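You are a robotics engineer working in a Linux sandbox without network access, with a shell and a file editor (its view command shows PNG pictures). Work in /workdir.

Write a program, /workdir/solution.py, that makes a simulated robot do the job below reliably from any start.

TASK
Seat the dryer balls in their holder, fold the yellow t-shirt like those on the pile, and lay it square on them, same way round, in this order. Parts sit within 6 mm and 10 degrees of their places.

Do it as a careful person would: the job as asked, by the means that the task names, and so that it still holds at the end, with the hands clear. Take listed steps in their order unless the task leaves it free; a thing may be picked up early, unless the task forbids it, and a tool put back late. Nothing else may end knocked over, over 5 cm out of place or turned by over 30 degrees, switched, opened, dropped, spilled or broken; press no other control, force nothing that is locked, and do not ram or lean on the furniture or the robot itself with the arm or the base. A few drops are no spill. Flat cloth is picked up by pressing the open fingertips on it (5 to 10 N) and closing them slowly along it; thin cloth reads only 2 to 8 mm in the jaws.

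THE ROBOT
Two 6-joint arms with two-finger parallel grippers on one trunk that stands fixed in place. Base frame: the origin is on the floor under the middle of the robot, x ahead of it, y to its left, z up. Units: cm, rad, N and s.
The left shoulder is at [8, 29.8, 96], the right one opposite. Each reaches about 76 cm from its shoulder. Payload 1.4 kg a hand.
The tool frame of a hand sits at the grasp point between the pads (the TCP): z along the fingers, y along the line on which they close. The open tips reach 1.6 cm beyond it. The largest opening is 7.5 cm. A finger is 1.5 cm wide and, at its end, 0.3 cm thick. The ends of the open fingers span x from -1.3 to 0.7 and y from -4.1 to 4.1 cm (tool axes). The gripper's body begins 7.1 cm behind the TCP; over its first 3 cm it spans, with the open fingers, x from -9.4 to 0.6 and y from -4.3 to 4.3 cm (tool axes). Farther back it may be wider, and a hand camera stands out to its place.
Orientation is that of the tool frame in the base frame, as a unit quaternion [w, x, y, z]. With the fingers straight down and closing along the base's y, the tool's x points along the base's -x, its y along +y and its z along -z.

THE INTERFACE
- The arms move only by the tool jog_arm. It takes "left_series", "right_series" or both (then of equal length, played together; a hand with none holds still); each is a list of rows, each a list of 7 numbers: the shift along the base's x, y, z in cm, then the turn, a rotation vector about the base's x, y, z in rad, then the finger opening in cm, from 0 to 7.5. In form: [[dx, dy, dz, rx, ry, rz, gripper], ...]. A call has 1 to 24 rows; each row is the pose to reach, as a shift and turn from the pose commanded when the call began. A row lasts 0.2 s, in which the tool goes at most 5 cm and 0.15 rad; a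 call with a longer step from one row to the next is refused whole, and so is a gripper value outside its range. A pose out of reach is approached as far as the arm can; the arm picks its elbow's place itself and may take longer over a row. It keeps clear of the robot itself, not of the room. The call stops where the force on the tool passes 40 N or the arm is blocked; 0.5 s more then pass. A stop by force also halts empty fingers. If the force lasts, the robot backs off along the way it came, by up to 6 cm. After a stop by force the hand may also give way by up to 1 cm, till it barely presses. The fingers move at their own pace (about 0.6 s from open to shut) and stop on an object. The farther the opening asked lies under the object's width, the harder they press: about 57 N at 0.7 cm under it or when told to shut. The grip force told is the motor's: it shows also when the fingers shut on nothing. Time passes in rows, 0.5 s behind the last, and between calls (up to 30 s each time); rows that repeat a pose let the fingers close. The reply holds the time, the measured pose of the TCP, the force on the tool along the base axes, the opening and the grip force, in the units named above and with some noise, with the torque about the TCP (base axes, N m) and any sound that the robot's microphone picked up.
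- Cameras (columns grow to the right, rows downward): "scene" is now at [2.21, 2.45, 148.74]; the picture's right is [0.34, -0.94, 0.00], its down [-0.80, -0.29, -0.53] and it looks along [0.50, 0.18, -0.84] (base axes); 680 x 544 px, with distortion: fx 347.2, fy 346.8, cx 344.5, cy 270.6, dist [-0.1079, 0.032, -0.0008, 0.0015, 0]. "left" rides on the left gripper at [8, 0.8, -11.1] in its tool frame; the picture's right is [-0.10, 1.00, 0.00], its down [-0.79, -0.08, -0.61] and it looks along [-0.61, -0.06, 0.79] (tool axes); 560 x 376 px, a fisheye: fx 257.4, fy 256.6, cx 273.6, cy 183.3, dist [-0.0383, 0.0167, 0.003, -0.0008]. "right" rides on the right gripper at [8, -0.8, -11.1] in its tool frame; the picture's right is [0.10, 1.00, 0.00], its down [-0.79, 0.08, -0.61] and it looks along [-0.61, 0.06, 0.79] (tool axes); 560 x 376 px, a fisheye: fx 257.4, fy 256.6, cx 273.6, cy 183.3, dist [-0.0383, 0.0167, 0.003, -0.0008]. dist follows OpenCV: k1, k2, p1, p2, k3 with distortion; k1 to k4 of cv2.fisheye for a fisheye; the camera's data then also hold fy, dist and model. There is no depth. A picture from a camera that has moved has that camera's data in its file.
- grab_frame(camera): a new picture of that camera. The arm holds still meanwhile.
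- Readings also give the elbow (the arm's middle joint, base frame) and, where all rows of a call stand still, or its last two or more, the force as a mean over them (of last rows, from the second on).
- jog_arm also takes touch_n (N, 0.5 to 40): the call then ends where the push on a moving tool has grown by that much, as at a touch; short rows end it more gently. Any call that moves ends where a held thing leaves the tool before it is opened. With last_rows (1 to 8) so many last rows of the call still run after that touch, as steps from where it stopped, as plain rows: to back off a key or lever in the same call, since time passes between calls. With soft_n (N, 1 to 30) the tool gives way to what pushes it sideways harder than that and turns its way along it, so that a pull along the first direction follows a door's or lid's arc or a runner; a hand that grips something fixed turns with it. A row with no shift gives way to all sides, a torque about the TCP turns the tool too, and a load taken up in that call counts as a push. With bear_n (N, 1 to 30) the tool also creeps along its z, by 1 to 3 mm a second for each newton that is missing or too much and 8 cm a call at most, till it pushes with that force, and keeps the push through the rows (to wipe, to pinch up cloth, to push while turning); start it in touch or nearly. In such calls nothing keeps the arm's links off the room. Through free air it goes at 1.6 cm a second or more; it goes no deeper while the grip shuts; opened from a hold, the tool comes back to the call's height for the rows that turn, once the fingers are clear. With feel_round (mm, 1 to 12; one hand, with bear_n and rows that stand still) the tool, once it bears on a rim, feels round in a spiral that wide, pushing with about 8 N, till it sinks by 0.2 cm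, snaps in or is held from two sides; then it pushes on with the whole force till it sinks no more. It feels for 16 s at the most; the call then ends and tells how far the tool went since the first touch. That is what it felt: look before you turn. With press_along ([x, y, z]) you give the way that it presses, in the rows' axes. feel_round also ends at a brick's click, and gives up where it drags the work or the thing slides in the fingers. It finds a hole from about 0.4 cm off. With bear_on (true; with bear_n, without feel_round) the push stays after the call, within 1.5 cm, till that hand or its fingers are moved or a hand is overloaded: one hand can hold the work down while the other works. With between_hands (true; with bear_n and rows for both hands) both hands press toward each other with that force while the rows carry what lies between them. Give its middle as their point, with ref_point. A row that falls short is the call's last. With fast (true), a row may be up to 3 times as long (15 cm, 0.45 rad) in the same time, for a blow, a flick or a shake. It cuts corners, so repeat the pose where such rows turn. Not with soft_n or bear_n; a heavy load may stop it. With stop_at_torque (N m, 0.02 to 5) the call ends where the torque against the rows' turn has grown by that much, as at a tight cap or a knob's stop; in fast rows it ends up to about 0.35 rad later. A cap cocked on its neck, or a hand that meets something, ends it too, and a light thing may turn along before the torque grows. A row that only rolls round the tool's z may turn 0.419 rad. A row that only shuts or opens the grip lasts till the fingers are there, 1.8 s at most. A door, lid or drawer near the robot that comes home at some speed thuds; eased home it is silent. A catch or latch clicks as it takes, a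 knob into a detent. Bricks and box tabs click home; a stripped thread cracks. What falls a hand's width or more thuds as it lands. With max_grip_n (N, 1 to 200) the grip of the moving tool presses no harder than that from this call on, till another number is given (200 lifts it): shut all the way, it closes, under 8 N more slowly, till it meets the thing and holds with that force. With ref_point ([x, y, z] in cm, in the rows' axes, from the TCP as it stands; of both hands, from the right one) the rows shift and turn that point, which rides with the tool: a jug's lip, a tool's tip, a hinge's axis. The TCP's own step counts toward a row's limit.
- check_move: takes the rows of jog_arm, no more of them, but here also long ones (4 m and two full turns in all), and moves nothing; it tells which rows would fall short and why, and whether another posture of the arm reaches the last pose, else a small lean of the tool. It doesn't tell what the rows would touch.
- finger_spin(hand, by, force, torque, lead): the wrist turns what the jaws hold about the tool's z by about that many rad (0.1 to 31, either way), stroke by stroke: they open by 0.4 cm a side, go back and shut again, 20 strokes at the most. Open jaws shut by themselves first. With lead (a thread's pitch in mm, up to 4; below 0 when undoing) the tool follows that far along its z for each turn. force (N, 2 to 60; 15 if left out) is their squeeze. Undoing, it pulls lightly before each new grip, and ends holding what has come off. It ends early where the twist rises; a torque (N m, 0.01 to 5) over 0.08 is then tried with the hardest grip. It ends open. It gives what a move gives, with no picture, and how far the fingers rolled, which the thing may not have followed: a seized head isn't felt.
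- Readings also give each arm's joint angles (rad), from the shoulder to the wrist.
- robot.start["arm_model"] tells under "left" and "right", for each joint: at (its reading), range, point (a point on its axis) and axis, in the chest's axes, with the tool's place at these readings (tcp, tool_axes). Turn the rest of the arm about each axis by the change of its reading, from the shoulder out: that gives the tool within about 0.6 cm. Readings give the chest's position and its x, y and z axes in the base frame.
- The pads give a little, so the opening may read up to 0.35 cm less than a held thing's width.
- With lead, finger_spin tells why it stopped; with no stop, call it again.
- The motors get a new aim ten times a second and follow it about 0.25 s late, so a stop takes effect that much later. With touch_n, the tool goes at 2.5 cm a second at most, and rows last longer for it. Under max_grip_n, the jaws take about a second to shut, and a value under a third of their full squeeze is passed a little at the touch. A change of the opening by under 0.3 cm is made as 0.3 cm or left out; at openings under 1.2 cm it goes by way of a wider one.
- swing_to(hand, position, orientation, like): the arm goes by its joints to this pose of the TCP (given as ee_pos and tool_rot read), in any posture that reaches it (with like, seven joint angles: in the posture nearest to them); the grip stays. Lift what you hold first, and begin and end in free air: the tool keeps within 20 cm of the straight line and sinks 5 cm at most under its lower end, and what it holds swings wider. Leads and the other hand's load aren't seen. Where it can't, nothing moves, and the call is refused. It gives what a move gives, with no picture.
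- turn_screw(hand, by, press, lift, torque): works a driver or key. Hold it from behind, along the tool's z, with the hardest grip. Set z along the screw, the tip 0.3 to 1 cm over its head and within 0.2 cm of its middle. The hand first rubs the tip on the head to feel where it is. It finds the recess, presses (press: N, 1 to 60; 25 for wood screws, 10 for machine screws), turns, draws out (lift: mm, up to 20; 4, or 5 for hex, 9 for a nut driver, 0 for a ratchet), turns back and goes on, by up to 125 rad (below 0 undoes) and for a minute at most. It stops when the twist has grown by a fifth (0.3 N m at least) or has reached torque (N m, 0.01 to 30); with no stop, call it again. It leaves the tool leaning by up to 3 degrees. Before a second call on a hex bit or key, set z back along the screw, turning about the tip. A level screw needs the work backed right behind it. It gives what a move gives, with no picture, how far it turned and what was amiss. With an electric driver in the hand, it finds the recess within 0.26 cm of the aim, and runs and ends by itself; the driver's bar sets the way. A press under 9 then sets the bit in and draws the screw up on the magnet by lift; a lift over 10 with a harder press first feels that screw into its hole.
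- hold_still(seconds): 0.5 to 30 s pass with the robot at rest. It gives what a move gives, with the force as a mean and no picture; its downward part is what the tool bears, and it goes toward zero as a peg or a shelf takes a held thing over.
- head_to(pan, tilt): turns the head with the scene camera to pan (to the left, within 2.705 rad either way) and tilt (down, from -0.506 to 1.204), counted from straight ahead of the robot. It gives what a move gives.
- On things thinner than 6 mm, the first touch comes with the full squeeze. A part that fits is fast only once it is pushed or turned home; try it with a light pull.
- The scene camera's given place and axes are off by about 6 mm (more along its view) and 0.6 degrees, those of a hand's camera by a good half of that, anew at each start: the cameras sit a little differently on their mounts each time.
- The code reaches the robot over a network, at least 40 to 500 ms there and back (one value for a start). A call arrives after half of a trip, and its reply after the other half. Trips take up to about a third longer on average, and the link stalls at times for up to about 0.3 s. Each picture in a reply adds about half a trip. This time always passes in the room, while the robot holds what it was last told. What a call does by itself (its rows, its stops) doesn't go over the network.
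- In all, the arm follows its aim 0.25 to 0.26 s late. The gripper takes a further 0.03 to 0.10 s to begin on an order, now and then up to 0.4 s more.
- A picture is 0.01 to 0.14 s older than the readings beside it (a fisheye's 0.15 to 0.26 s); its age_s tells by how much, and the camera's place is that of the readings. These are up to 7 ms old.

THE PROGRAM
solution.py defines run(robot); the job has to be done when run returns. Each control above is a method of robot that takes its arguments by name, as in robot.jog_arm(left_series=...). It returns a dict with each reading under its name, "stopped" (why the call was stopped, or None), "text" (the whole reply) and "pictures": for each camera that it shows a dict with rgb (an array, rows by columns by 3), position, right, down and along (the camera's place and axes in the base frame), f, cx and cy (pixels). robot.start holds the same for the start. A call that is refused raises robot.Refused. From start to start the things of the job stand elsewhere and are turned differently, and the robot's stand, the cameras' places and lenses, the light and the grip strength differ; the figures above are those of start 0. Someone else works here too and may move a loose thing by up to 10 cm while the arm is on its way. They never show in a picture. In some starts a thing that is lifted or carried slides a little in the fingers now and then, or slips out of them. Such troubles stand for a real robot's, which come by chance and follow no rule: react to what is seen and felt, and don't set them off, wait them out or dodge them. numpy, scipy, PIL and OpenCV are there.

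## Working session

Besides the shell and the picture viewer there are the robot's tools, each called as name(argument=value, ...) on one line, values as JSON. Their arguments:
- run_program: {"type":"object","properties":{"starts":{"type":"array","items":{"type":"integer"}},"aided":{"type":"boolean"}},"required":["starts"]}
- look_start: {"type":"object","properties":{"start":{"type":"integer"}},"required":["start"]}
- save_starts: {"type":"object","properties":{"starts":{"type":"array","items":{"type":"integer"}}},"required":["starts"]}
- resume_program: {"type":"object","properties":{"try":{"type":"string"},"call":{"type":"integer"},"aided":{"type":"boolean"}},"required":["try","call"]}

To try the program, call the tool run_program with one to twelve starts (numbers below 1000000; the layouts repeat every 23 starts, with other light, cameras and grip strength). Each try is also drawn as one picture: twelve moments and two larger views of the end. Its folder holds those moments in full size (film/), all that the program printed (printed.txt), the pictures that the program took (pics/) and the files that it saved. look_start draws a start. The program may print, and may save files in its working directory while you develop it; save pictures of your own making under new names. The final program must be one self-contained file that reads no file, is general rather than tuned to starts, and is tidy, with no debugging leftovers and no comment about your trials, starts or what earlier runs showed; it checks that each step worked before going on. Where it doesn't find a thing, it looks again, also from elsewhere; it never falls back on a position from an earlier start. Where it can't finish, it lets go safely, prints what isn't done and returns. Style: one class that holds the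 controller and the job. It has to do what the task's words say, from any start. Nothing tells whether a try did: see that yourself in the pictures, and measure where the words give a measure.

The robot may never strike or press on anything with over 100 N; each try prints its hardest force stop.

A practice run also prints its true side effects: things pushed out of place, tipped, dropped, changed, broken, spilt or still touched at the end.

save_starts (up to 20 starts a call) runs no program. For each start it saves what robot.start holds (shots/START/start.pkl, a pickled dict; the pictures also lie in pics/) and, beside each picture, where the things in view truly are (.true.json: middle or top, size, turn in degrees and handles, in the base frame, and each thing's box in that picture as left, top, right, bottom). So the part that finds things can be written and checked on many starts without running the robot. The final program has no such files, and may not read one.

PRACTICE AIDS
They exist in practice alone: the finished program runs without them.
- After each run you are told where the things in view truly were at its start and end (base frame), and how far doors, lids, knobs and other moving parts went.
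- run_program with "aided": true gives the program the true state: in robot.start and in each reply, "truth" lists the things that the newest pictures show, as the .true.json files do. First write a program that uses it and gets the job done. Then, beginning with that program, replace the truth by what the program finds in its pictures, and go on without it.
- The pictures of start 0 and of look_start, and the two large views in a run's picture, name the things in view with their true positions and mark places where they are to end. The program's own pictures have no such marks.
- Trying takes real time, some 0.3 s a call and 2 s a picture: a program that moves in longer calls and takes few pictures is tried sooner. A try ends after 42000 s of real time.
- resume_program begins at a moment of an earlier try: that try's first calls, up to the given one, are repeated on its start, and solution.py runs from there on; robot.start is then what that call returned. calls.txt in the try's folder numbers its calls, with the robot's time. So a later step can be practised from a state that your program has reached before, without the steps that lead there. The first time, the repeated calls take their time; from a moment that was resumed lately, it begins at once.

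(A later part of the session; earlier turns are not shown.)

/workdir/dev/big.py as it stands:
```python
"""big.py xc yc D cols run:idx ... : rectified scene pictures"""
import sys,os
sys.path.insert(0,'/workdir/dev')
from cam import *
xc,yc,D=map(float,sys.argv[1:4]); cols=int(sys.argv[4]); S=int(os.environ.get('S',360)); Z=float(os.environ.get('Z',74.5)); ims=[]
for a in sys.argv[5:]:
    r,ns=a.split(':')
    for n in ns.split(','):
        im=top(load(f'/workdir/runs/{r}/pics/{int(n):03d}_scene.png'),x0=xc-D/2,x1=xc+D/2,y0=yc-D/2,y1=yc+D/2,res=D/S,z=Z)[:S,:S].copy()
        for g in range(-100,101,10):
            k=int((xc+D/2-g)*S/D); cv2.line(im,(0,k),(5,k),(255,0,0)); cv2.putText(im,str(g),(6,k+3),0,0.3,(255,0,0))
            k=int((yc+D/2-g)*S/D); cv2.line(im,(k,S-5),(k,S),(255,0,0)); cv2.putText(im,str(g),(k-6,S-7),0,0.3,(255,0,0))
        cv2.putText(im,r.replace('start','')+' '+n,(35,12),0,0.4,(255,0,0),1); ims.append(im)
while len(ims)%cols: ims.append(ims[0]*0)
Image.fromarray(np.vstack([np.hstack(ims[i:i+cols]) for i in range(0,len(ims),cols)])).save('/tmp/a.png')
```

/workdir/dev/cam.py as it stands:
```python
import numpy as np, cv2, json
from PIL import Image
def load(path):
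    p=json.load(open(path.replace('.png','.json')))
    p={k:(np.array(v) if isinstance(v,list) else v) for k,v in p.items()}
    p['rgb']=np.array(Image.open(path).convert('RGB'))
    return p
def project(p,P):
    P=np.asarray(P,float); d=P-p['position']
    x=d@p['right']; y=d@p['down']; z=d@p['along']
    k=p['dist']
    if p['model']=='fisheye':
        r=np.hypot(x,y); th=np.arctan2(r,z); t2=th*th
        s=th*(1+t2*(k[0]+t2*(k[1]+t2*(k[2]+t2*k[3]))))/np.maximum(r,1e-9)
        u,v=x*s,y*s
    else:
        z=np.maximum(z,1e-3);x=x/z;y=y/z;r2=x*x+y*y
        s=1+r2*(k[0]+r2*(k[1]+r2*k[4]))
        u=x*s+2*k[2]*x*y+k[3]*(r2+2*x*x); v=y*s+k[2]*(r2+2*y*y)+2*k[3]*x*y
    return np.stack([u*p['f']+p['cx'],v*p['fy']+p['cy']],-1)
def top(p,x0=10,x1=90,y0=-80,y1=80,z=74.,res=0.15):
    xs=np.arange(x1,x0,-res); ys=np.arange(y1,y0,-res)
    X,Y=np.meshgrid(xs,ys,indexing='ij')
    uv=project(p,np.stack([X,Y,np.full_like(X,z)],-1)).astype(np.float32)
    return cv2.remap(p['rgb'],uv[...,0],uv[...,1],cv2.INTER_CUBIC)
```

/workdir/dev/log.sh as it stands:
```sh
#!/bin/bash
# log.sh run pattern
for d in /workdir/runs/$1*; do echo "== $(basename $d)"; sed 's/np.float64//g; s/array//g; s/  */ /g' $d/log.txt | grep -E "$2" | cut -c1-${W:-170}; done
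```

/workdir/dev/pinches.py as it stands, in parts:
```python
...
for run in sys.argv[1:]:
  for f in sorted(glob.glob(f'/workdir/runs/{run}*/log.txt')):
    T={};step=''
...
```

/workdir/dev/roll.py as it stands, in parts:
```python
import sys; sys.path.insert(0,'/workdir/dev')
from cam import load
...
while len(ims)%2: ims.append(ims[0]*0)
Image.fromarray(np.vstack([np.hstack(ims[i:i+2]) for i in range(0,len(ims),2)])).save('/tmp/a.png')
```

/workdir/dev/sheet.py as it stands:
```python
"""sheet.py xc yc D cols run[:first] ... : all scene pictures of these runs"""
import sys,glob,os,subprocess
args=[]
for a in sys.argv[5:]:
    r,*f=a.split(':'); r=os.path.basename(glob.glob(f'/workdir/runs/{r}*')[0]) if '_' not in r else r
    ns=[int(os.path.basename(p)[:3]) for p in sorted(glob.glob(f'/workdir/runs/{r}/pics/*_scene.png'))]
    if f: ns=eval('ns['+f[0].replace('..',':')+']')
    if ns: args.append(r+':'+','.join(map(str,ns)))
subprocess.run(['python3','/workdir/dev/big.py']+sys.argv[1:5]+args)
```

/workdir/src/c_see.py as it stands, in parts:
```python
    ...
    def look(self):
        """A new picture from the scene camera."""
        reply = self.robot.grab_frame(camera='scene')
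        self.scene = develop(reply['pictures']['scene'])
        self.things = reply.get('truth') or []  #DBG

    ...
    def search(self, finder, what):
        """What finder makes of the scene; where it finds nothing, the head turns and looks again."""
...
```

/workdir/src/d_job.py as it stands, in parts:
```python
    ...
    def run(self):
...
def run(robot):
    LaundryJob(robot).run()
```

```bash
cd /workdir && cat > dev/stage.py <<'E'
"""stage.py cols run... : the parked-arm scene pictures (LOOKs) of the shirt, centred on the lane"""
import sys,glob,os,re
sys.path.insert(0,'/workdir/dev')
from cam import *
S=int(os.environ.get('S',220)); D=float(os.environ.get('D',66)); cols=int(sys.argv[1]); rows=[]
for a in sys.argv[2:]:
    r,*f=a.split(':'); d=glob.glob(f'/workdir/runs/{r}*')[0]; log=open(d+'/log.txt').read()
    lane=float(re.search(r'LANE (\S+)',log)[1]); T=[float(t) for t in re.findall(r'LOOK (\S+)',log)]
    ps=sorted(glob.glob(d+'/pics/*_scene.png')); import json
    calls=[l for l in open(d+'/calls.txt')]
    # scene pictures that follow a LOOK time
    ts=[float(re.search(r'([\d.]+) s',l)[1]) for l in calls if 'grab_frame' in l and 'scene' in l]
    ps=ps[len(ps)-len(ts):]
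    pick=sorted({min(range(len(ts)),key=lambda k:abs(ts[k]-t-0.3)+(9 if ts[k]<t-0.06 else 0)) for t in T})
    if f: pick=eval('pick['+f[0].replace('..',':')+']')
    ims=[]
    for k in pick[:cols]:
        im=top(load(ps[k]),x0=49-D/2,x1=49+D/2,y0=lane-D/2,y1=lane+D/2,res=D/S,z=74.5)[:S,:S].copy()
        cv2.putText(im,os.path.basename(d).replace('start','')+' '+os.path.basename(ps[k])[:3],(3,11),0,0.38,(255,0,0),1); ims.append(im)
    rows.append(np.hstack(ims+[ims[0]*0]*(cols-len(ims))))
Image.fromarray(np.vstack(rows)).save('/tmp/a.png')
E
head -12 runs/030_start253/calls.txt | cut -c1-150
```

```text
1 1.3 s head_to
2 4.4 s jog_arm
3 4.5 s grab_frame
4 6.2 s jog_arm
5 6.3 s grab_frame
6 11.7 s jog_arm
7 11.8 s grab_frame
8 13.4 s jog_arm
9 15.6 s jog_arm
10 19.7 s jog_arm
11 19.8 s grab_frame
12 21.3 s jog_arm
```

```bash
cd /workdir && python3 - <<'E'
s=open('dev/stage.py').read()
i=s.index("    ts=["); j=s.index("    pick=sorted")
s=s[:i]+"""    ts=[float(l.split()[1]) for l in calls if 'grab_frame' in l]
    ps=sorted(p for p in glob.glob(d+'/pics/*.png') if not os.path.basename(p).startswith('000')); ts=ts[len(ts)-len(ps):]
    ts,ps=zip(*[(t,p) for t,p in zip(ts,ps) if 'scene' in p])
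"""+s[j:]
open('dev/stage.py','w').write(s)
E
S=200 python3 dev/stage.py 8 030_start253 030_start257 030_start269 030_start255 030_start262 030_start261 030_start265
```

```text
(no output)
```

View /tmp/a.png

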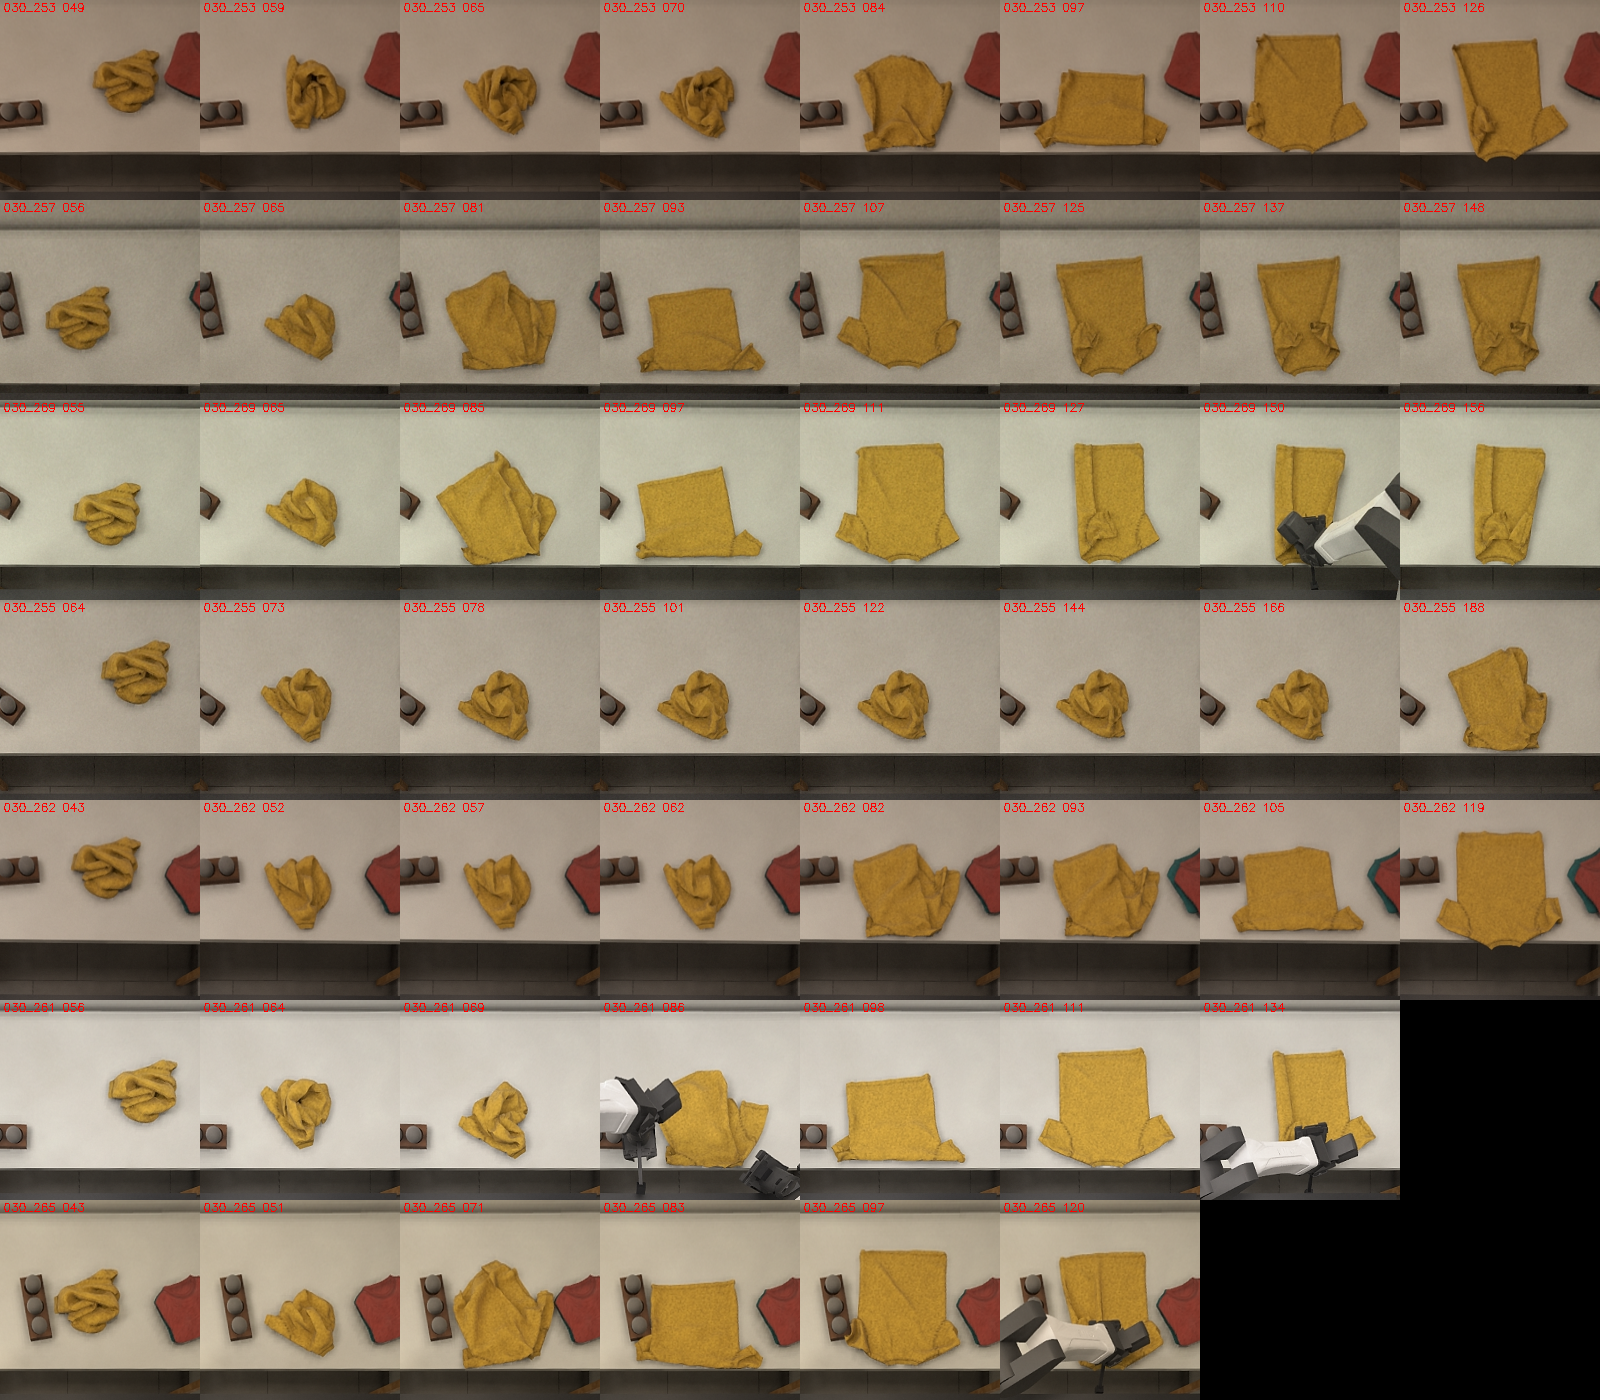

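```bash
cd /workdir && S=200 D=60 python3 dev/stage.py 8 025_start232:-9.. 025_start233:-12.. 025_start237:-12.. 025_start240:-9.. 025_start246:-9.. 025_start249:-9.. 030_start255:-6.. 030_start262:-7..; grep -n "def fold_corner" -A32 runs/025_start232/solution.py 2>/dev/null | head -60; ls runs/025_start232
```

```text
1014:    def fold_corner(self, frame, hand):
1015-        """Turns the hem's corner in, as near to the hem as the hand reaches."""
1016-        outline = self.half_outline(frame, hand)
1017-        for low in (-2, 2, 3.5, 5, 6.5, 8):
1018-            near_hem = outline[(outline[:, 0] > low) & (outline[:, 0] < 12)]
1019-            a, b = self.spot_near(frame, hand, self.outermost(near_hem, vec(-0.6, 1), 0.1))
1020-            if distance(hand, placed((a, -SIDE[hand] * b), frame.origin, frame.yaw) + self.shift_of(hand)) < 63:
1021-                break
1022-        note('CORNER', hand, a, b)  #DBG
1023-        route = [(a, b, 0), (a, b - 1, 2.8), (a + 1.5, 8.5, 4.2), (a + 1.2, 5.5, 3.4), (a + 1, 3.8, 1.5)]
1024-        self.fold_in(frame, hand, route, -45 * SIDE[hand], 40, width=3, speed=2.5)
1025-
1026-    def fold_sides(self, frame):
1027-        """Folds both sides in, so that a straight strip is left."""
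1028-        for hand, other in (HANDS, HANDS[::-1]):
1029-            anchor = self.side_edge(frame, other, 5, 13)
1030-            for _ in range(5):
1031-                if self.side_edge(frame, hand, 18, 32) > FOLD_LINE + 4:
1032-                    self.fold_sleeve(frame, hand)
1033-                elif self.side_edge(frame, hand, 0, 8) > FOLD_LINE + 1.1:
1034-                    self.fold_corner(frame, hand)
1035-                else:
1036-                    break
1037-                self.follow(frame, other, anchor)
1038-
1039-    def fold_in_half(self, frame):
1040-        """Draws the strip nearer by its shoulders and lays these over on the hem."""
1041-        outline = self.in_frame(frame, self.shirt.outline)
1042-        length = outline[:, 0].max() - 0.2
1043-        top, bottom = outline[outline[:, 0] > length - 5], outline[abs(outline[:, 0] - 8) < 5]
1044-        first, last = ((part[:, 1].min() + part[:, 1].max()) / 2 for part in (top, bottom))
1045-        pull = max(0, frame.origin[0] - max(np.clip(self.pile.centre[0], 57, 61), self.edge + 22))
1046-        routes = {}
calls.txt
film
film.png
log.txt
pics
printed.txt
solution.py
```

View /tmp/a.png

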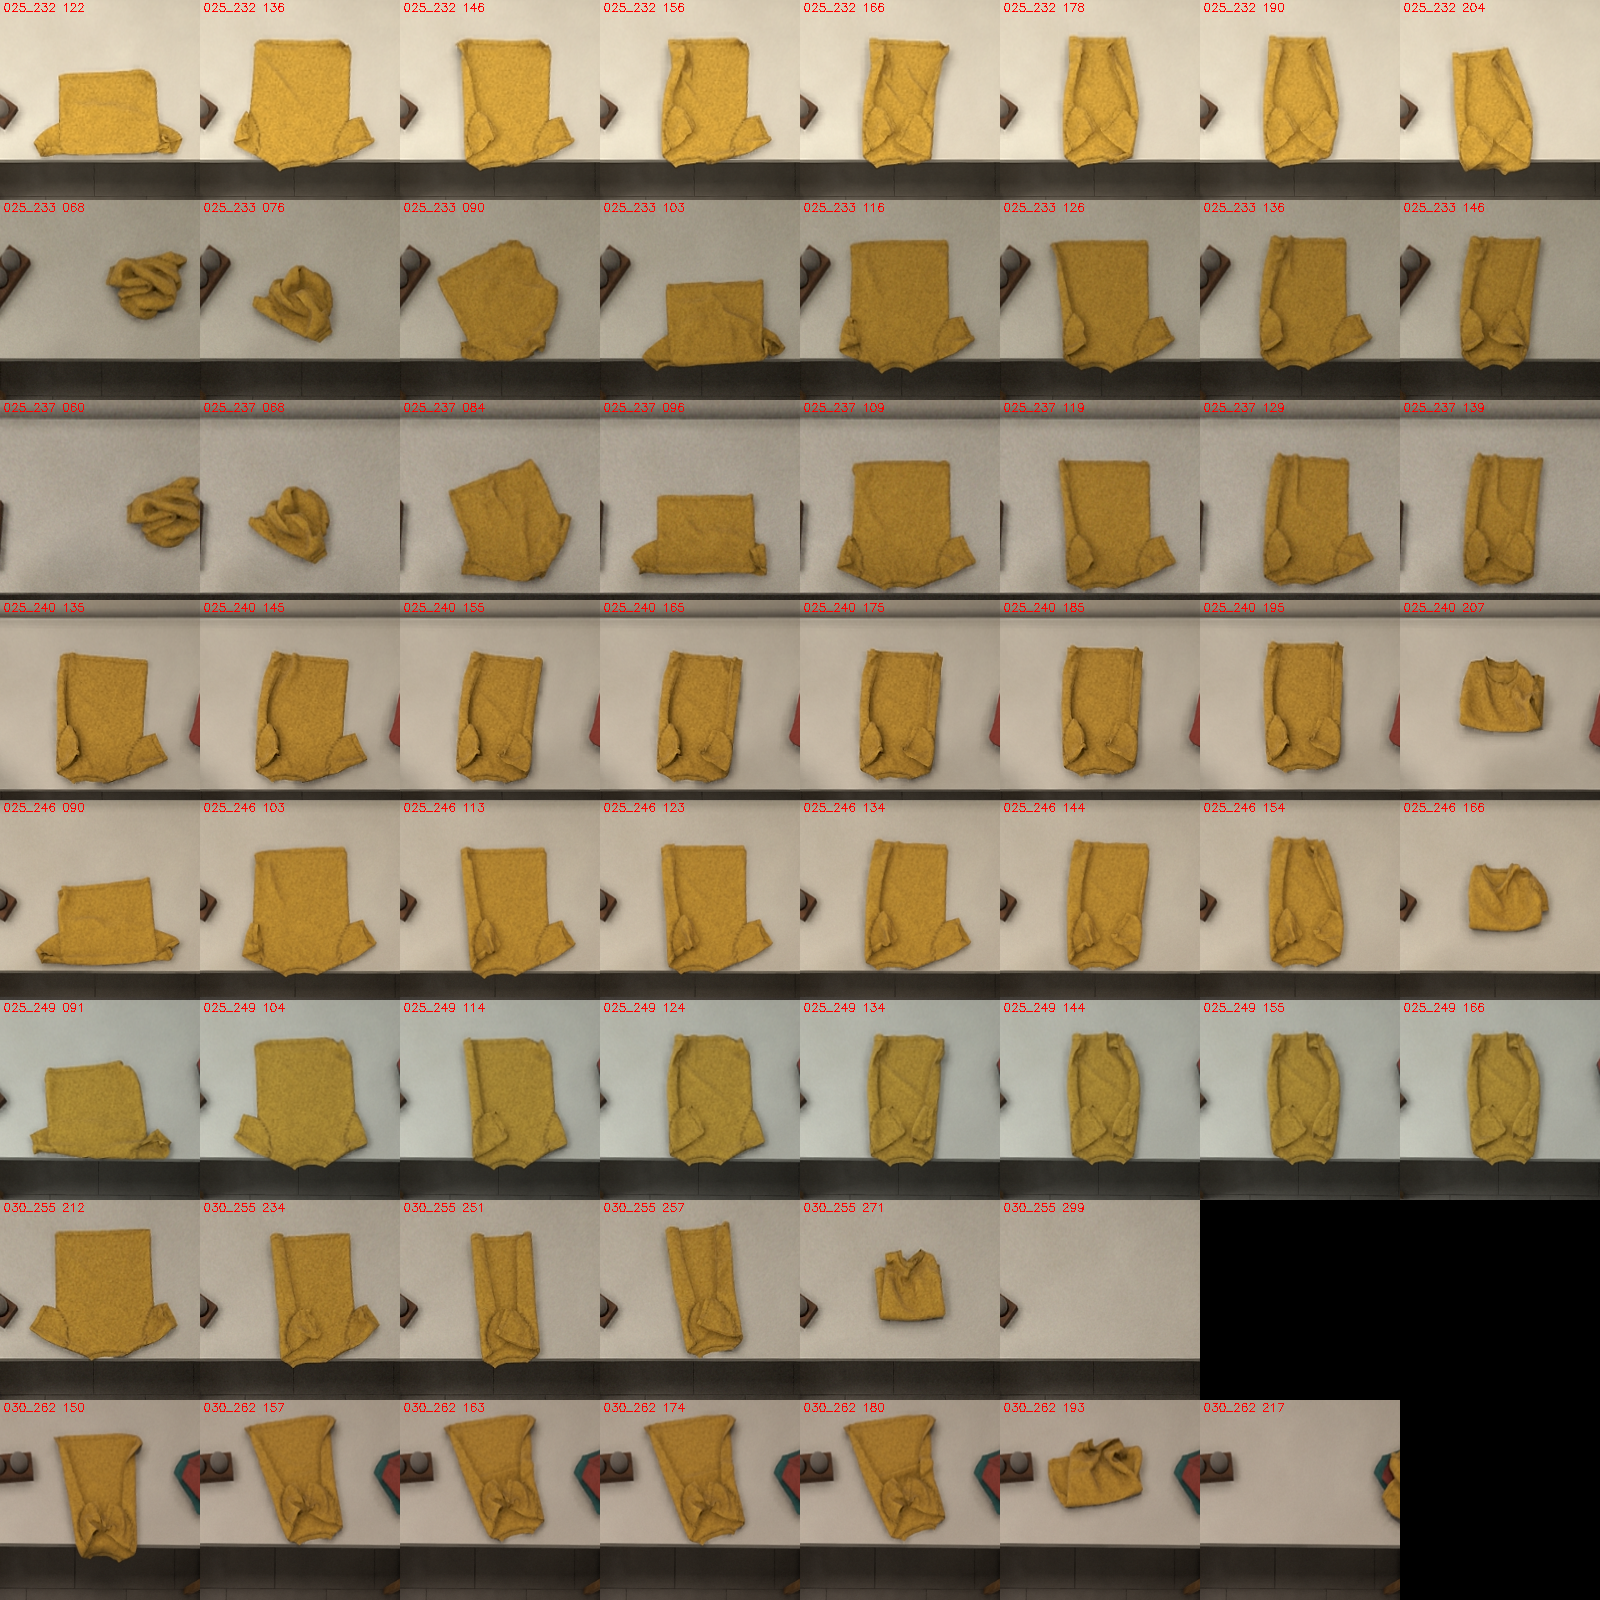

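```bash
cd /workdir && W=170 dev/log.sh 030_start25[357] 'HALF|PUSH|stance|shift|touch|closed|hem |packet|watch|RESULT' | awk '/^==/{p=0;n=0;print} /HALF/{p=1;n++} p&&n<=1' ; for s in 253 257 269 255; do ls runs/030_start$s/pics | grep -E "(left|right).png" | tail -9 | tr '\n' ' '; echo; done
```

```text
== 030_start253
HALF 37.53 pull 11.23 {'left': ([34.9, -5.1]), 'right': ([35.3, 6.5])}
 stance [(-80, 43, 43), (80, 20, 40)] gap 16.56 cost 22.7
 shift left [ 0.1 -1. ] + [-0.7 0.4] n 80 cost 0.15
 touch left [36.3 15.8 74.9] target [35.5 16.6 73.9] goal [34.9 16.4] [-1.0, 1.7, 6.9]
 shift right no edge
 touch right [35. 5.7 74.8] target [34.9 5.6 74. ] goal [35. 6.2] [-1.1, -1.7, 4.6]
 closed left 249.5 [34.8 16.7 74.8] [0.1, 1.5, 4.1] 0.0
 closed right 249.5 [35.5 6.4 74.8] [-0.9, -0.8, 5.9] 0.24
 packet [51.8 11.9] 0.0 L 36.8 W 26.2 fill 0.77
 packet [51.8 11.9] 180.0 L 36.8 W 26.2 fill 0.77
== 030_start255
HALF 39.63 pull 11.68 {'left': ([36.9, -6.1]), 'right': ([36.6, 6.6])}
 stance [(-80, 28, 42), (80, 28, 29)] gap 17.01 cost 4.2
 shift left [-0.2 -0.7] + [0.9 0.2] n 121 cost 0.18
 touch left [34.6 -9.5 75.1] target [34.2 -8.9 74.2] goal [35.2 -9.3] [-0.7, 1.4, 3.2]
 shift right no edge
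 touch right [ 36.4 -21.6 74.1] target [ 35.9 -21.7 73.4] goal [ 36. -21.1] [-4.2, -1.6, 8.9]
 closed left 354.6 [34.9 -9.3 74.9] [-0.5, 1.4, 6.5] 0.29
 closed right 354.6 [ 36.5 -20.8 74. ] [-1.0, -2.0, 6.4] 0.26
 hem 1.52 [-8. 10.6]
 packet [ 53.2 -13.5] 6.0 L 21.08 W 19.67 fill 0.86
 packet [ 52.9 -13.6] 5.0 L 20.81 W 19.65 fill 0.86
 stance [(-40, 0, 27)] gap 99 cost 0.0
 shift right [-0.3 -0.9] + [0.2 0.7] n 201 cost 0.29
 touch right [ 45.1 -23.8 74.4] target [ 44.7 -23.9 73.4] goal [ 44.9 -23.2] [-2.4, -0.6, 6.4]
 closed right 376.2 [ 45.7 -22.7 74.4] [-0.3, 0.0, 6.9] 0.31
 watch [ 2.6 -1.4] -13.2 0.46 short 0.86 aside -1.91
 watch [ 2.9 -2.8] -10.8 0.44 short 0.03 aside -0.68
 watch [ 3.3 -2.2] -4.8 0.44 short 0.79 aside 0.74
 watch [ 1.2 -2.2] -4.8 0.5 short -0.69 aside -0.02
 packet [ 62.6 -56. ] -12.5 L 20.05 W 23.77 fill 0.76
RESULT [ 0.3 -0.7] -5.0 20.05 23.77
== 030_start257
HALF 37.47 pull 4.6 {'left': ([35. , -6.5]), 'right': ([34.7, 5.7])}
 stance [(-80, 36, 46), (80, 28, 29)] gap 17.09 cost 9.8
 shift left [-0.7 -1.5] + [0.9 1.6] n 92 cost 0.19
 touch left [ 26.4 -14.4 76.3] target [ 25.9 -13.3 74.5] goal [ 26.9 -12.3] [-0.9, 1.5, 5.2]
 shift right no edge
 touch right [ 29.9 -23.8 74.6] target [ 29.4 -24.1 73.4] goal [ 29.5 -23.5] [-5.6, -2.9, 22.2]
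 closed left 233.2 [ 26.5 -11. 75.9] [0.2, 0.9, 3.0] 0.0
 closed right 233.2 [ 30.3 -23.6 74.7] [-1.3, -3.1, 15.3] 0.31
 packet [ 43.2 -16.8] 5.0 L 37.14 W 26.82 fill 0.79
 packet [ 43.2 -16.8] 185.0 L 37.14 W 26.82 fill 0.79
130_right.png 151_left.png 152_right.png 162_left.png 163_right.png 173_left.png 174_right.png 184_left.png 185_right.png 
143_right.png 153_left.png 154_right.png 164_left.png 165_right.png 175_left.png 176_right.png 186_left.png 187_right.png 
131_right.png 161_left.png 162_right.png 171_left.png 172_right.png 183_left.png 184_right.png 194_left.png 195_right.png 
192_left.png 193_right.png 204_left.png 205_right.png 216_left.png 238_right.png 262_left.png 263_right.png 275_right.png 
```

```bash
cd /workdir && python3 - <<'E'
from PIL import Image,ImageDraw
fs=['253/pics/151_left','253/pics/152_right','257/pics/153_left','257/pics/154_right','269/pics/161_left','269/pics/162_right','255/pics/262_left','255/pics/263_right']
W=Image.new('RGB',(1600,520))
for i,f in enumerate(fs):
    im=Image.open('/workdir/runs/030_start'+f+'.png').crop((115,70,435,278)).resize((400,260),Image.LANCZOS).point(lambda v:min(255,v*1.4)); ImageDraw.Draw(im).text((3,3),f,fill='red'); W.paste(im,(i%4*400,i//4*260))
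W.save('/tmp/b.png')
E
S=320 python3 dev/big.py 50 -14 50 5 030_start255:251,257,267,271; cp /tmp/a.png /tmp/c.png; Z=78.5 S=320 python3 dev/sheet.py 62 -52 50 5 030_start255:-10..; python3 -c "
from PIL import Image
a=[Image.open(f'/tmp/{k}.png') for k in 'bca']; W=Image.new('RGB',(1600,sum(i.height for i in a))); y=0
for i in a: W.paste(i,(0,y)); y+=i.height
W.save('/tmp/a.png')"
```

```text
Traceback (most recent call last):
  File "/workdir/dev/big.py", line 9, in <module>
    im=top(load(f'/workdir/runs/{r}/pics/{int(n):03d}_scene.png'),x0=xc-D/2,x1=xc+D/2,y0=yc-D/2,y1=yc+D/2,res=D/S,z=Z)[:S,:S].copy()
           ~~~~^^^^^^^^^^^^^^^^^^^^^^^^^^^^^^^^^^^^^^^^^^^^^^^^^^
  File "/workdir/dev/cam.py", line 4, in load
    p=json.load(open(path.replace('.png','.json')))
                ~~~~^^^^^^^^^^^^^^^^^^^^^^^^^^^^^^
FileNotFoundError: [Errno 2] No such file or directory: '/workdir/runs/030_start255/pics/267_scene.json'
```

View /tmp/a.png

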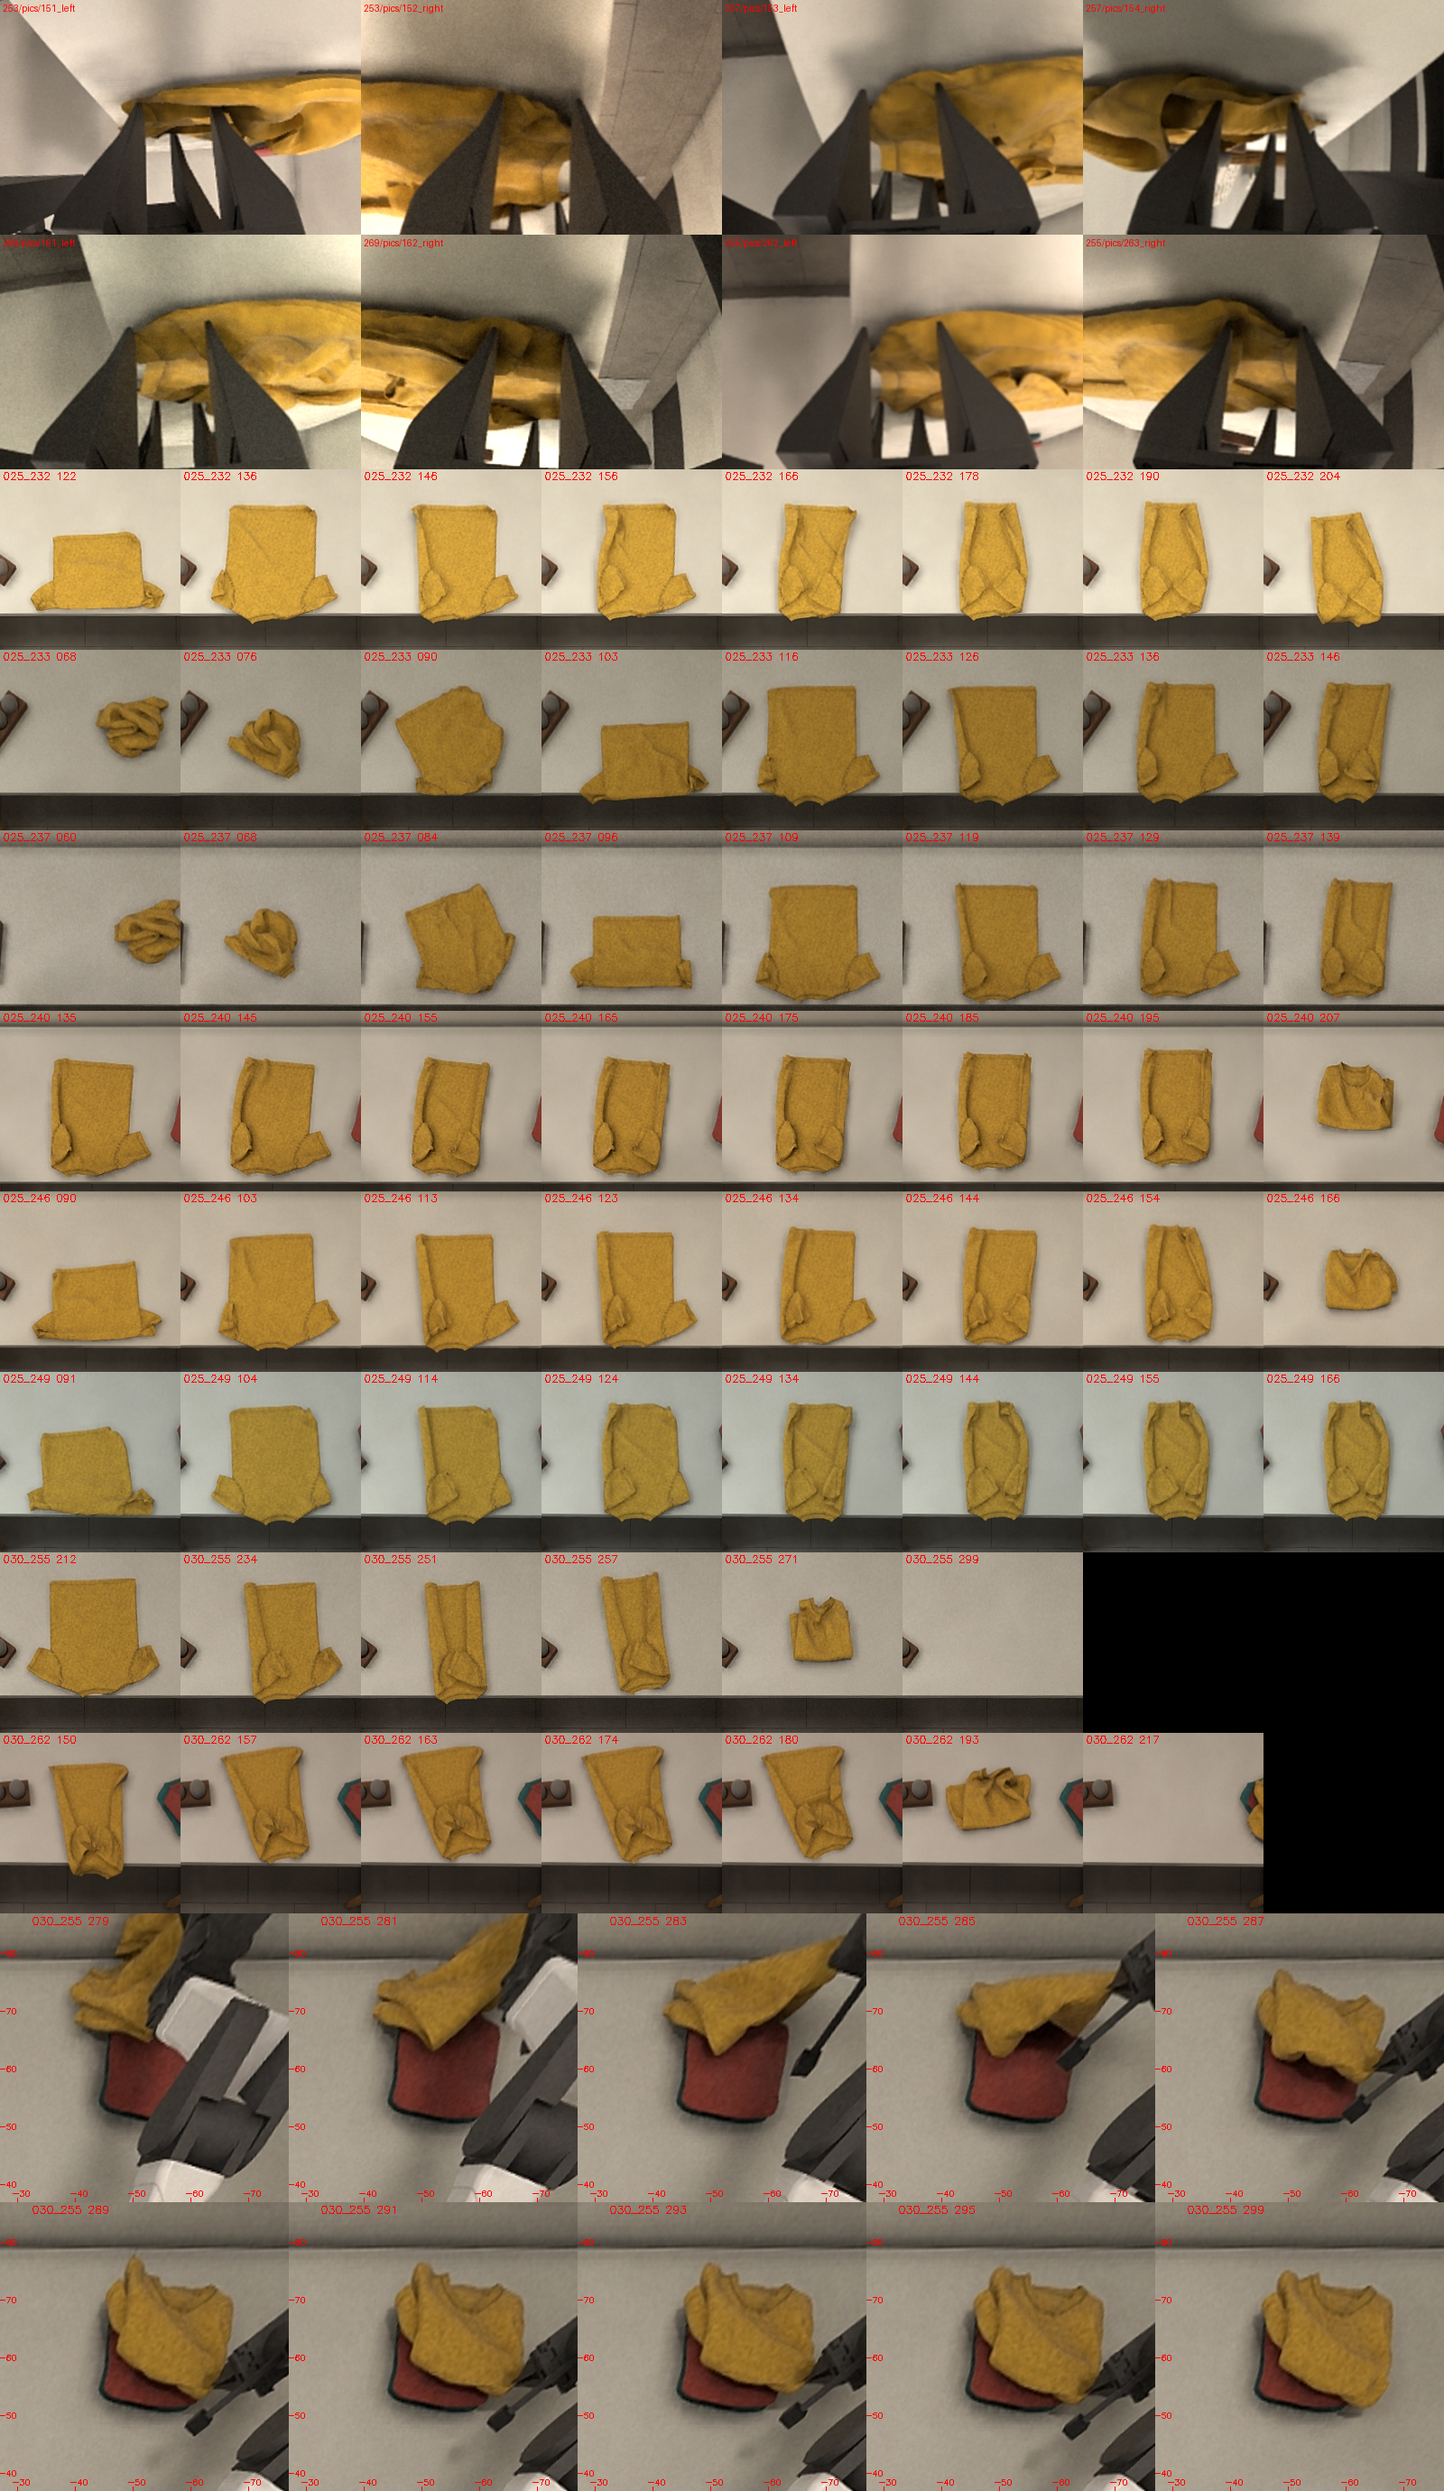

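```bash
cd /workdir && W=130 dev/log.sh 030_start26[29] 'HALF|PUSH|stance|shift|touch|closed' | awk '/^==/{p=0;n=0;print} /HALF/{p=1;n++} p&&n<=3' | head -52;  W=130 dev/log.sh 030_start255 'LAY|stance|shift|touch|closed|HEAP' | head -36; W=150 dev/log.sh 030_start268 'BALL|SURVEY|down|holder' | head -20
```

```text
== 030_start262
HALF 36.47 pull 11.24 {'left': ([34.1, -3.6]), 'right': ([34.3, 7.7])}
 stance [(-110, 43, 57), (80, 28, 37)] gap 17.68 cost 44.7
 shift left [ 0.5 -1.4] + [-1.1 -0.1] n 180 cost 0.39
 touch left [39.8 -8.9 76.1] target [39.5 -8.2 74.7] goal [38.2 -8.9] [0.1, 1.5, 4.2]
 shift right no edge
 touch right [ 41.7 -18.8 74.1] target [ 41.2 -18.9 73.4] goal [ 41.3 -18.3] [-2.4, -0.6, 4.7]
 closed left 274.1 [38.2 -9. 76.1] [0.4, 0.7, 4.8] 0.0
 closed right 274.1 [ 42.1 -18. 74.1] [0.9, -1.0, 6.1] 0.31
PUSH right [55.5 -9.5 74. ] 1.6 18.0
HALF 36.49 pull 11.34 {'left': ([34.3, -3. ]), 'right': ([33. , 8.3])}
 stance [(-110, 43, 57), (80, 28, 35)] gap 17.5 cost 44.7
 shift left [ 0.5 -1.4] + [1.4 1.3] n 219 cost 0.48
 touch left [39.7 -9.3 76.1] target [39.5 -8.8 74.7] goal [39.3 -9.4] [-0.6, 0.8, 4.5]
 shift right no edge
 touch right [ 42.9 -19.2 74.1] target [ 42.6 -19.3 73.4] goal [ 42.7 -18.7] [-1.8, 0.4, 4.7]
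 closed left 306.7 [39.4 -9.4 76.1] [-0.3, 0.8, 3.9] 0.34
 closed right 306.7 [ 43.5 -18.5 74.1] [0.4, -1.2, 7.4] 0.3
 stance [(-22, 0, 24)] gap 99 cost 0.0
 shift right [ 0.8 -0.9] + [-0.1 0.2] n 237 cost 0.1
 touch right [ 52.9 -20.7 74.5] target [ 52.6 -20.7 73.4] goal [ 52.5 -20.5] [2.6, -0.3, 3.0]
 closed right 329.7 [ 52.9 -20. 74.4] [-0.7, 0.2, 5.5] 0.62
== 030_start269
HALF 38.86 pull 5.47 {'left': ([36.5, -7.7]), 'right': ([35.6, 5.4])}
 stance [(-80, 28, 39), (80, 28, 29)] gap 16.95 cost 4.99
 shift left [-1.2 -0.6] + [0.7 0.9] n 130 cost 0.23
 touch left [30.1 1.1 74.6] target [29.4 2. 73.4] goal [30.2 2.3] [-0.9, 0.9, 6.1]
 shift right no edge
 touch right [ 30.7 -10.3 75.5] target [ 29.9 -10.8 74.2] goal [ 30. -10.2] [-4.2, -1.1, 13.1]
 closed left 234.5 [28.9 3.3 74.3] [-2.2, 2.9, 9.8] 0.0
 closed right 234.5 [ 29.8 -10.3 75.4] [-0.3, -1.0, 8.7] 0.0
HALF 38.89 pull 5.5 {'left': ([36.4, -7.9]), 'right': ([36. , 4.1])}
 stance [(-80, 28, 39), (80, 36, 36)] gap 17.48 cost 9.8
 shift left [-1.2 -0.6] + [0. 0.] n 146 cost 0.8
 touch left [23.8 24. 91.6] target [29.6 2.2 74.2] goal [29.7 1.6] [-0.3, 0.7, 0.7]
 shift right [-0.7 -0.2] + [0. 0.] n 74 cost 0.8
 touch right [ 19.2 -31.8 92.7] target [29.7 -9.4 74.5] goal [29.8 -8.8] [0.2, 0.0, 0.7]
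 closed left 248.3 [25.5 16.8 91.9] [-0.4, 1.0, -0.4] 3.5
 closed right 248.3 [ 19.2 -31.8 92.7] [-0.9, 0.4, 0.2] 3.5
HALF 38.89 pull 5.5 {'left': ([36.4, -7.9]), 'right': ([36.2, 3.9])}
 stance [(-80, 28, 39), (80, 36, 37)] gap 17.28 cost 9.8
 shift left [-1.2 -0.6] + [0.5 1.4] n 135 cost 0.19
 touch left [29.8 1.8 74.8] target [29.6 2.2 74.2] goal [30.2 3. ] [-0.3, 0.3, 2.2]
 shift right no edge
 touch right [30.9 -8.1 75.9] target [29.5 -9.2 74.5] goal [29.6 -8.6] [-2.4, -1.3, 11.5]
 closed left 265.9 [29.6 3.2 74.4] [-1.6, 0.7, 5.7] 0.0
 closed right 265.9 [29.4 -9. 76. ] [0.0, -1.2, 4.5] 0.0
== 030_start255
HEAP [ 57.9 -23.3] turn 146.0 goal [ 46.9 -11. ]
HEAP [ 48. -11.2] turn 38.0 goal [ 46.9 -11. ]
HEAP [ 47. -10.7] turn 21.0 goal [ 46.9 -11. ]
LAY [([46.4, 1.4]), ([ 38.2, -16.7])] 9.5
 stance [(-30, 43, 43), (90, 43, 43)] gap 27.0 cost 150.2
 shift left [-0.1 -0.7] + [-1.2 1.9] n 219 cost 0.4
 touch left [47. -0. 75.1] target [46.3 0.7 73.9] goal [45.7 2.3] [-0.1, 0.7, 2.7]
 shift right [-0.4 -1.4] + [1. 1.4] n 128 cost 0.47
 touch right [ 37.9 -18. 74.3] target [ 37.8 -18.1 73.1] goal [ 37.8 -17.5] [-3.1, -4.1, 9.2]
 closed left 132.5 [44.7 3.5 74.8] [-8.0, 5.3, 13.3] 0.0
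 closed right 132.5 [ 38.4 -17.1 74.4] [-0.9, -0.8, 6.4] 0.18
HEAP [ 47. -10.6] turn 18.0 goal [ 46.9 -11. ]
LAY [([46.2, 1.8]), ([ 38.7, -16.9])] 9.5
 stance [(-30, 43, 43), (90, 43, 43)] gap 27.46 cost 150.2
 shift left [-0.1 -0.7] + [-1.1 2.2] n 192 cost 0.51
 touch left [46.9 0.6 75. ] target [46.1 1.1 73.9] goal [46.7 0.8] [-1.5, 1.1, 3.7]
 shift right [-0.4 -1.4] + [0.6 0.5] n 87 cost 0.49
 touch right [ 38.5 -18.2 74.4] target [ 38.3 -18.2 73.9] goal [ 38.3 -17.6] [-1.0, -2.6, 4.2]
 closed left 153.6 [45.8 1.7 74.8] [-7.2, 3.9, 12.6] 0.0
 closed right 153.6 [ 38.9 -17.4 74.4] [-1.3, -1.6, 5.5] 0.42
HEAP [ 47.1 -10.5] turn 20.0 goal [ 46.9 -11. ]
LAY [([46.6, 1.8]), ([ 38.6, -16.4])] 9.5
 stance [(-30, 43, 43), (90, 43, 43)] gap 27.06 cost 150.2
 shift left [-0.1 -0.7] + [-0.9 2. ] n 189 cost 0.43
 touch left [47.2 0.5 75. ] target [46.5 1.1 73.9] goal [46.2 2.8] [-1.2, 0.8, 2.7]
 shift right [-0.4 -1.4] + [0.3 0.8] n 57 cost 0.41
 touch right [ 38.3 -17.7 74.4] target [ 38.2 -17.8 73.1] goal [ 38.5 -16.4] [-2.0, -4.3, 10.6]
 closed left 176.4 [45.3 3.7 74.8] [-7.1, 4.0, 12.8] 0.0
 closed right 176.4 [ 39.1 -16. 74.3] [0.3, -0.7, 5.7] 0.31
HEAP [ 47.3 -10.2] turn 19.0 goal [ 46.9 -11. ]
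LAY [([47. , 2.2]), ([ 38.7, -16.4])] 9.5
 stance [(-30, 43, 43), (90, 43, 43)] gap 27.54 cost 150.2
 shift left [-0.1 -0.7] + [-0.7 2.2] n 192 cost 0.44
 touch left [47.6 1.2 75. ] target [46.9 1.5 73.9] goal [46.8 3.4] [-1.0, -0.5, 2.8]
 shift right no edge
== 030_start268
SURVEY 5.6 19 edge 31.6 holder [59. 23.4] 178.2 0.88 pile [ 60.2 -52.7] 17.25 0.9
BALL [39.4 27.2 76.4] of 3 cups [0, 1, 2] [0.97, 0.97, 0.95] 0.63
 holder seen [-0.5 0.2] -2.4 0.7
 down [65.1 22.5 76.7] want [65. 22.9 76.5] tilt 30.0 [-4.2, 0.6, 1.0] 4.87
SURVEY 21.0 79 edge 31.6 holder [59.1 23.4] 177.89 0.72 pile [ 60.2 -52.7] 17.25 0.89
BALL [ 37.4 -12.3 76.3] of 2 cups [1, 2] [0.97, 0.97] 0.7
SURVEY 33.6 120 edge 31.6 holder [59. 23.4] 178.07 0.73 pile [ 60.2 -52.7] 17.25 0.87
BALL [ 37.8 -20. 76.4] of 2 cups [1, 2] [0.96, 0.96] 0.58
 down [39.5 -0.3 76.1] want [39.4 -0.3 75.5] tilt 0.0 [0.4, 0.6, 1.8] 4.87
SURVEY 50.8 179 edge 31.6 holder [59.1 23.4] 177.97 0.72 pile [ 60.2 -52.7] 17.25 0.89
BALL [39.8 -0.5 76.4] of 2 cups [1, 2] [0.96, 0.96] 0.6
 holder seen [-6.2 0.6] -2.8 0.63
SURVEY 64.6 234 edge 31.6 holder [59.1 23.4] 177.94 0.72 pile [ 60.2 -52.7] 17.25 0.88
 holder seen [-6.6 0.7] -1.6 0.59
SURVEY 70.8 262 edge 31.6 holder [59.1 23.4] 178.0 0.72 pile [ 60.2 -52.8] 17.25 0.88
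 holder seen [-6.6 0.7] -2.8 0.6
SURVEY 77.1 291 edge 31.6 holder [59.1 23.5] 178.56 0.71 pile [ 60.2 -52.7] 17.25 0.88
 holder seen [-6.2 0.6] -3.6 0.61
SURVEY 83.7 322 edge 31.6 holder [59.1 23.5] 178.71 0.71 pile [ 60.2 -52.7] 18.0 0.88
```

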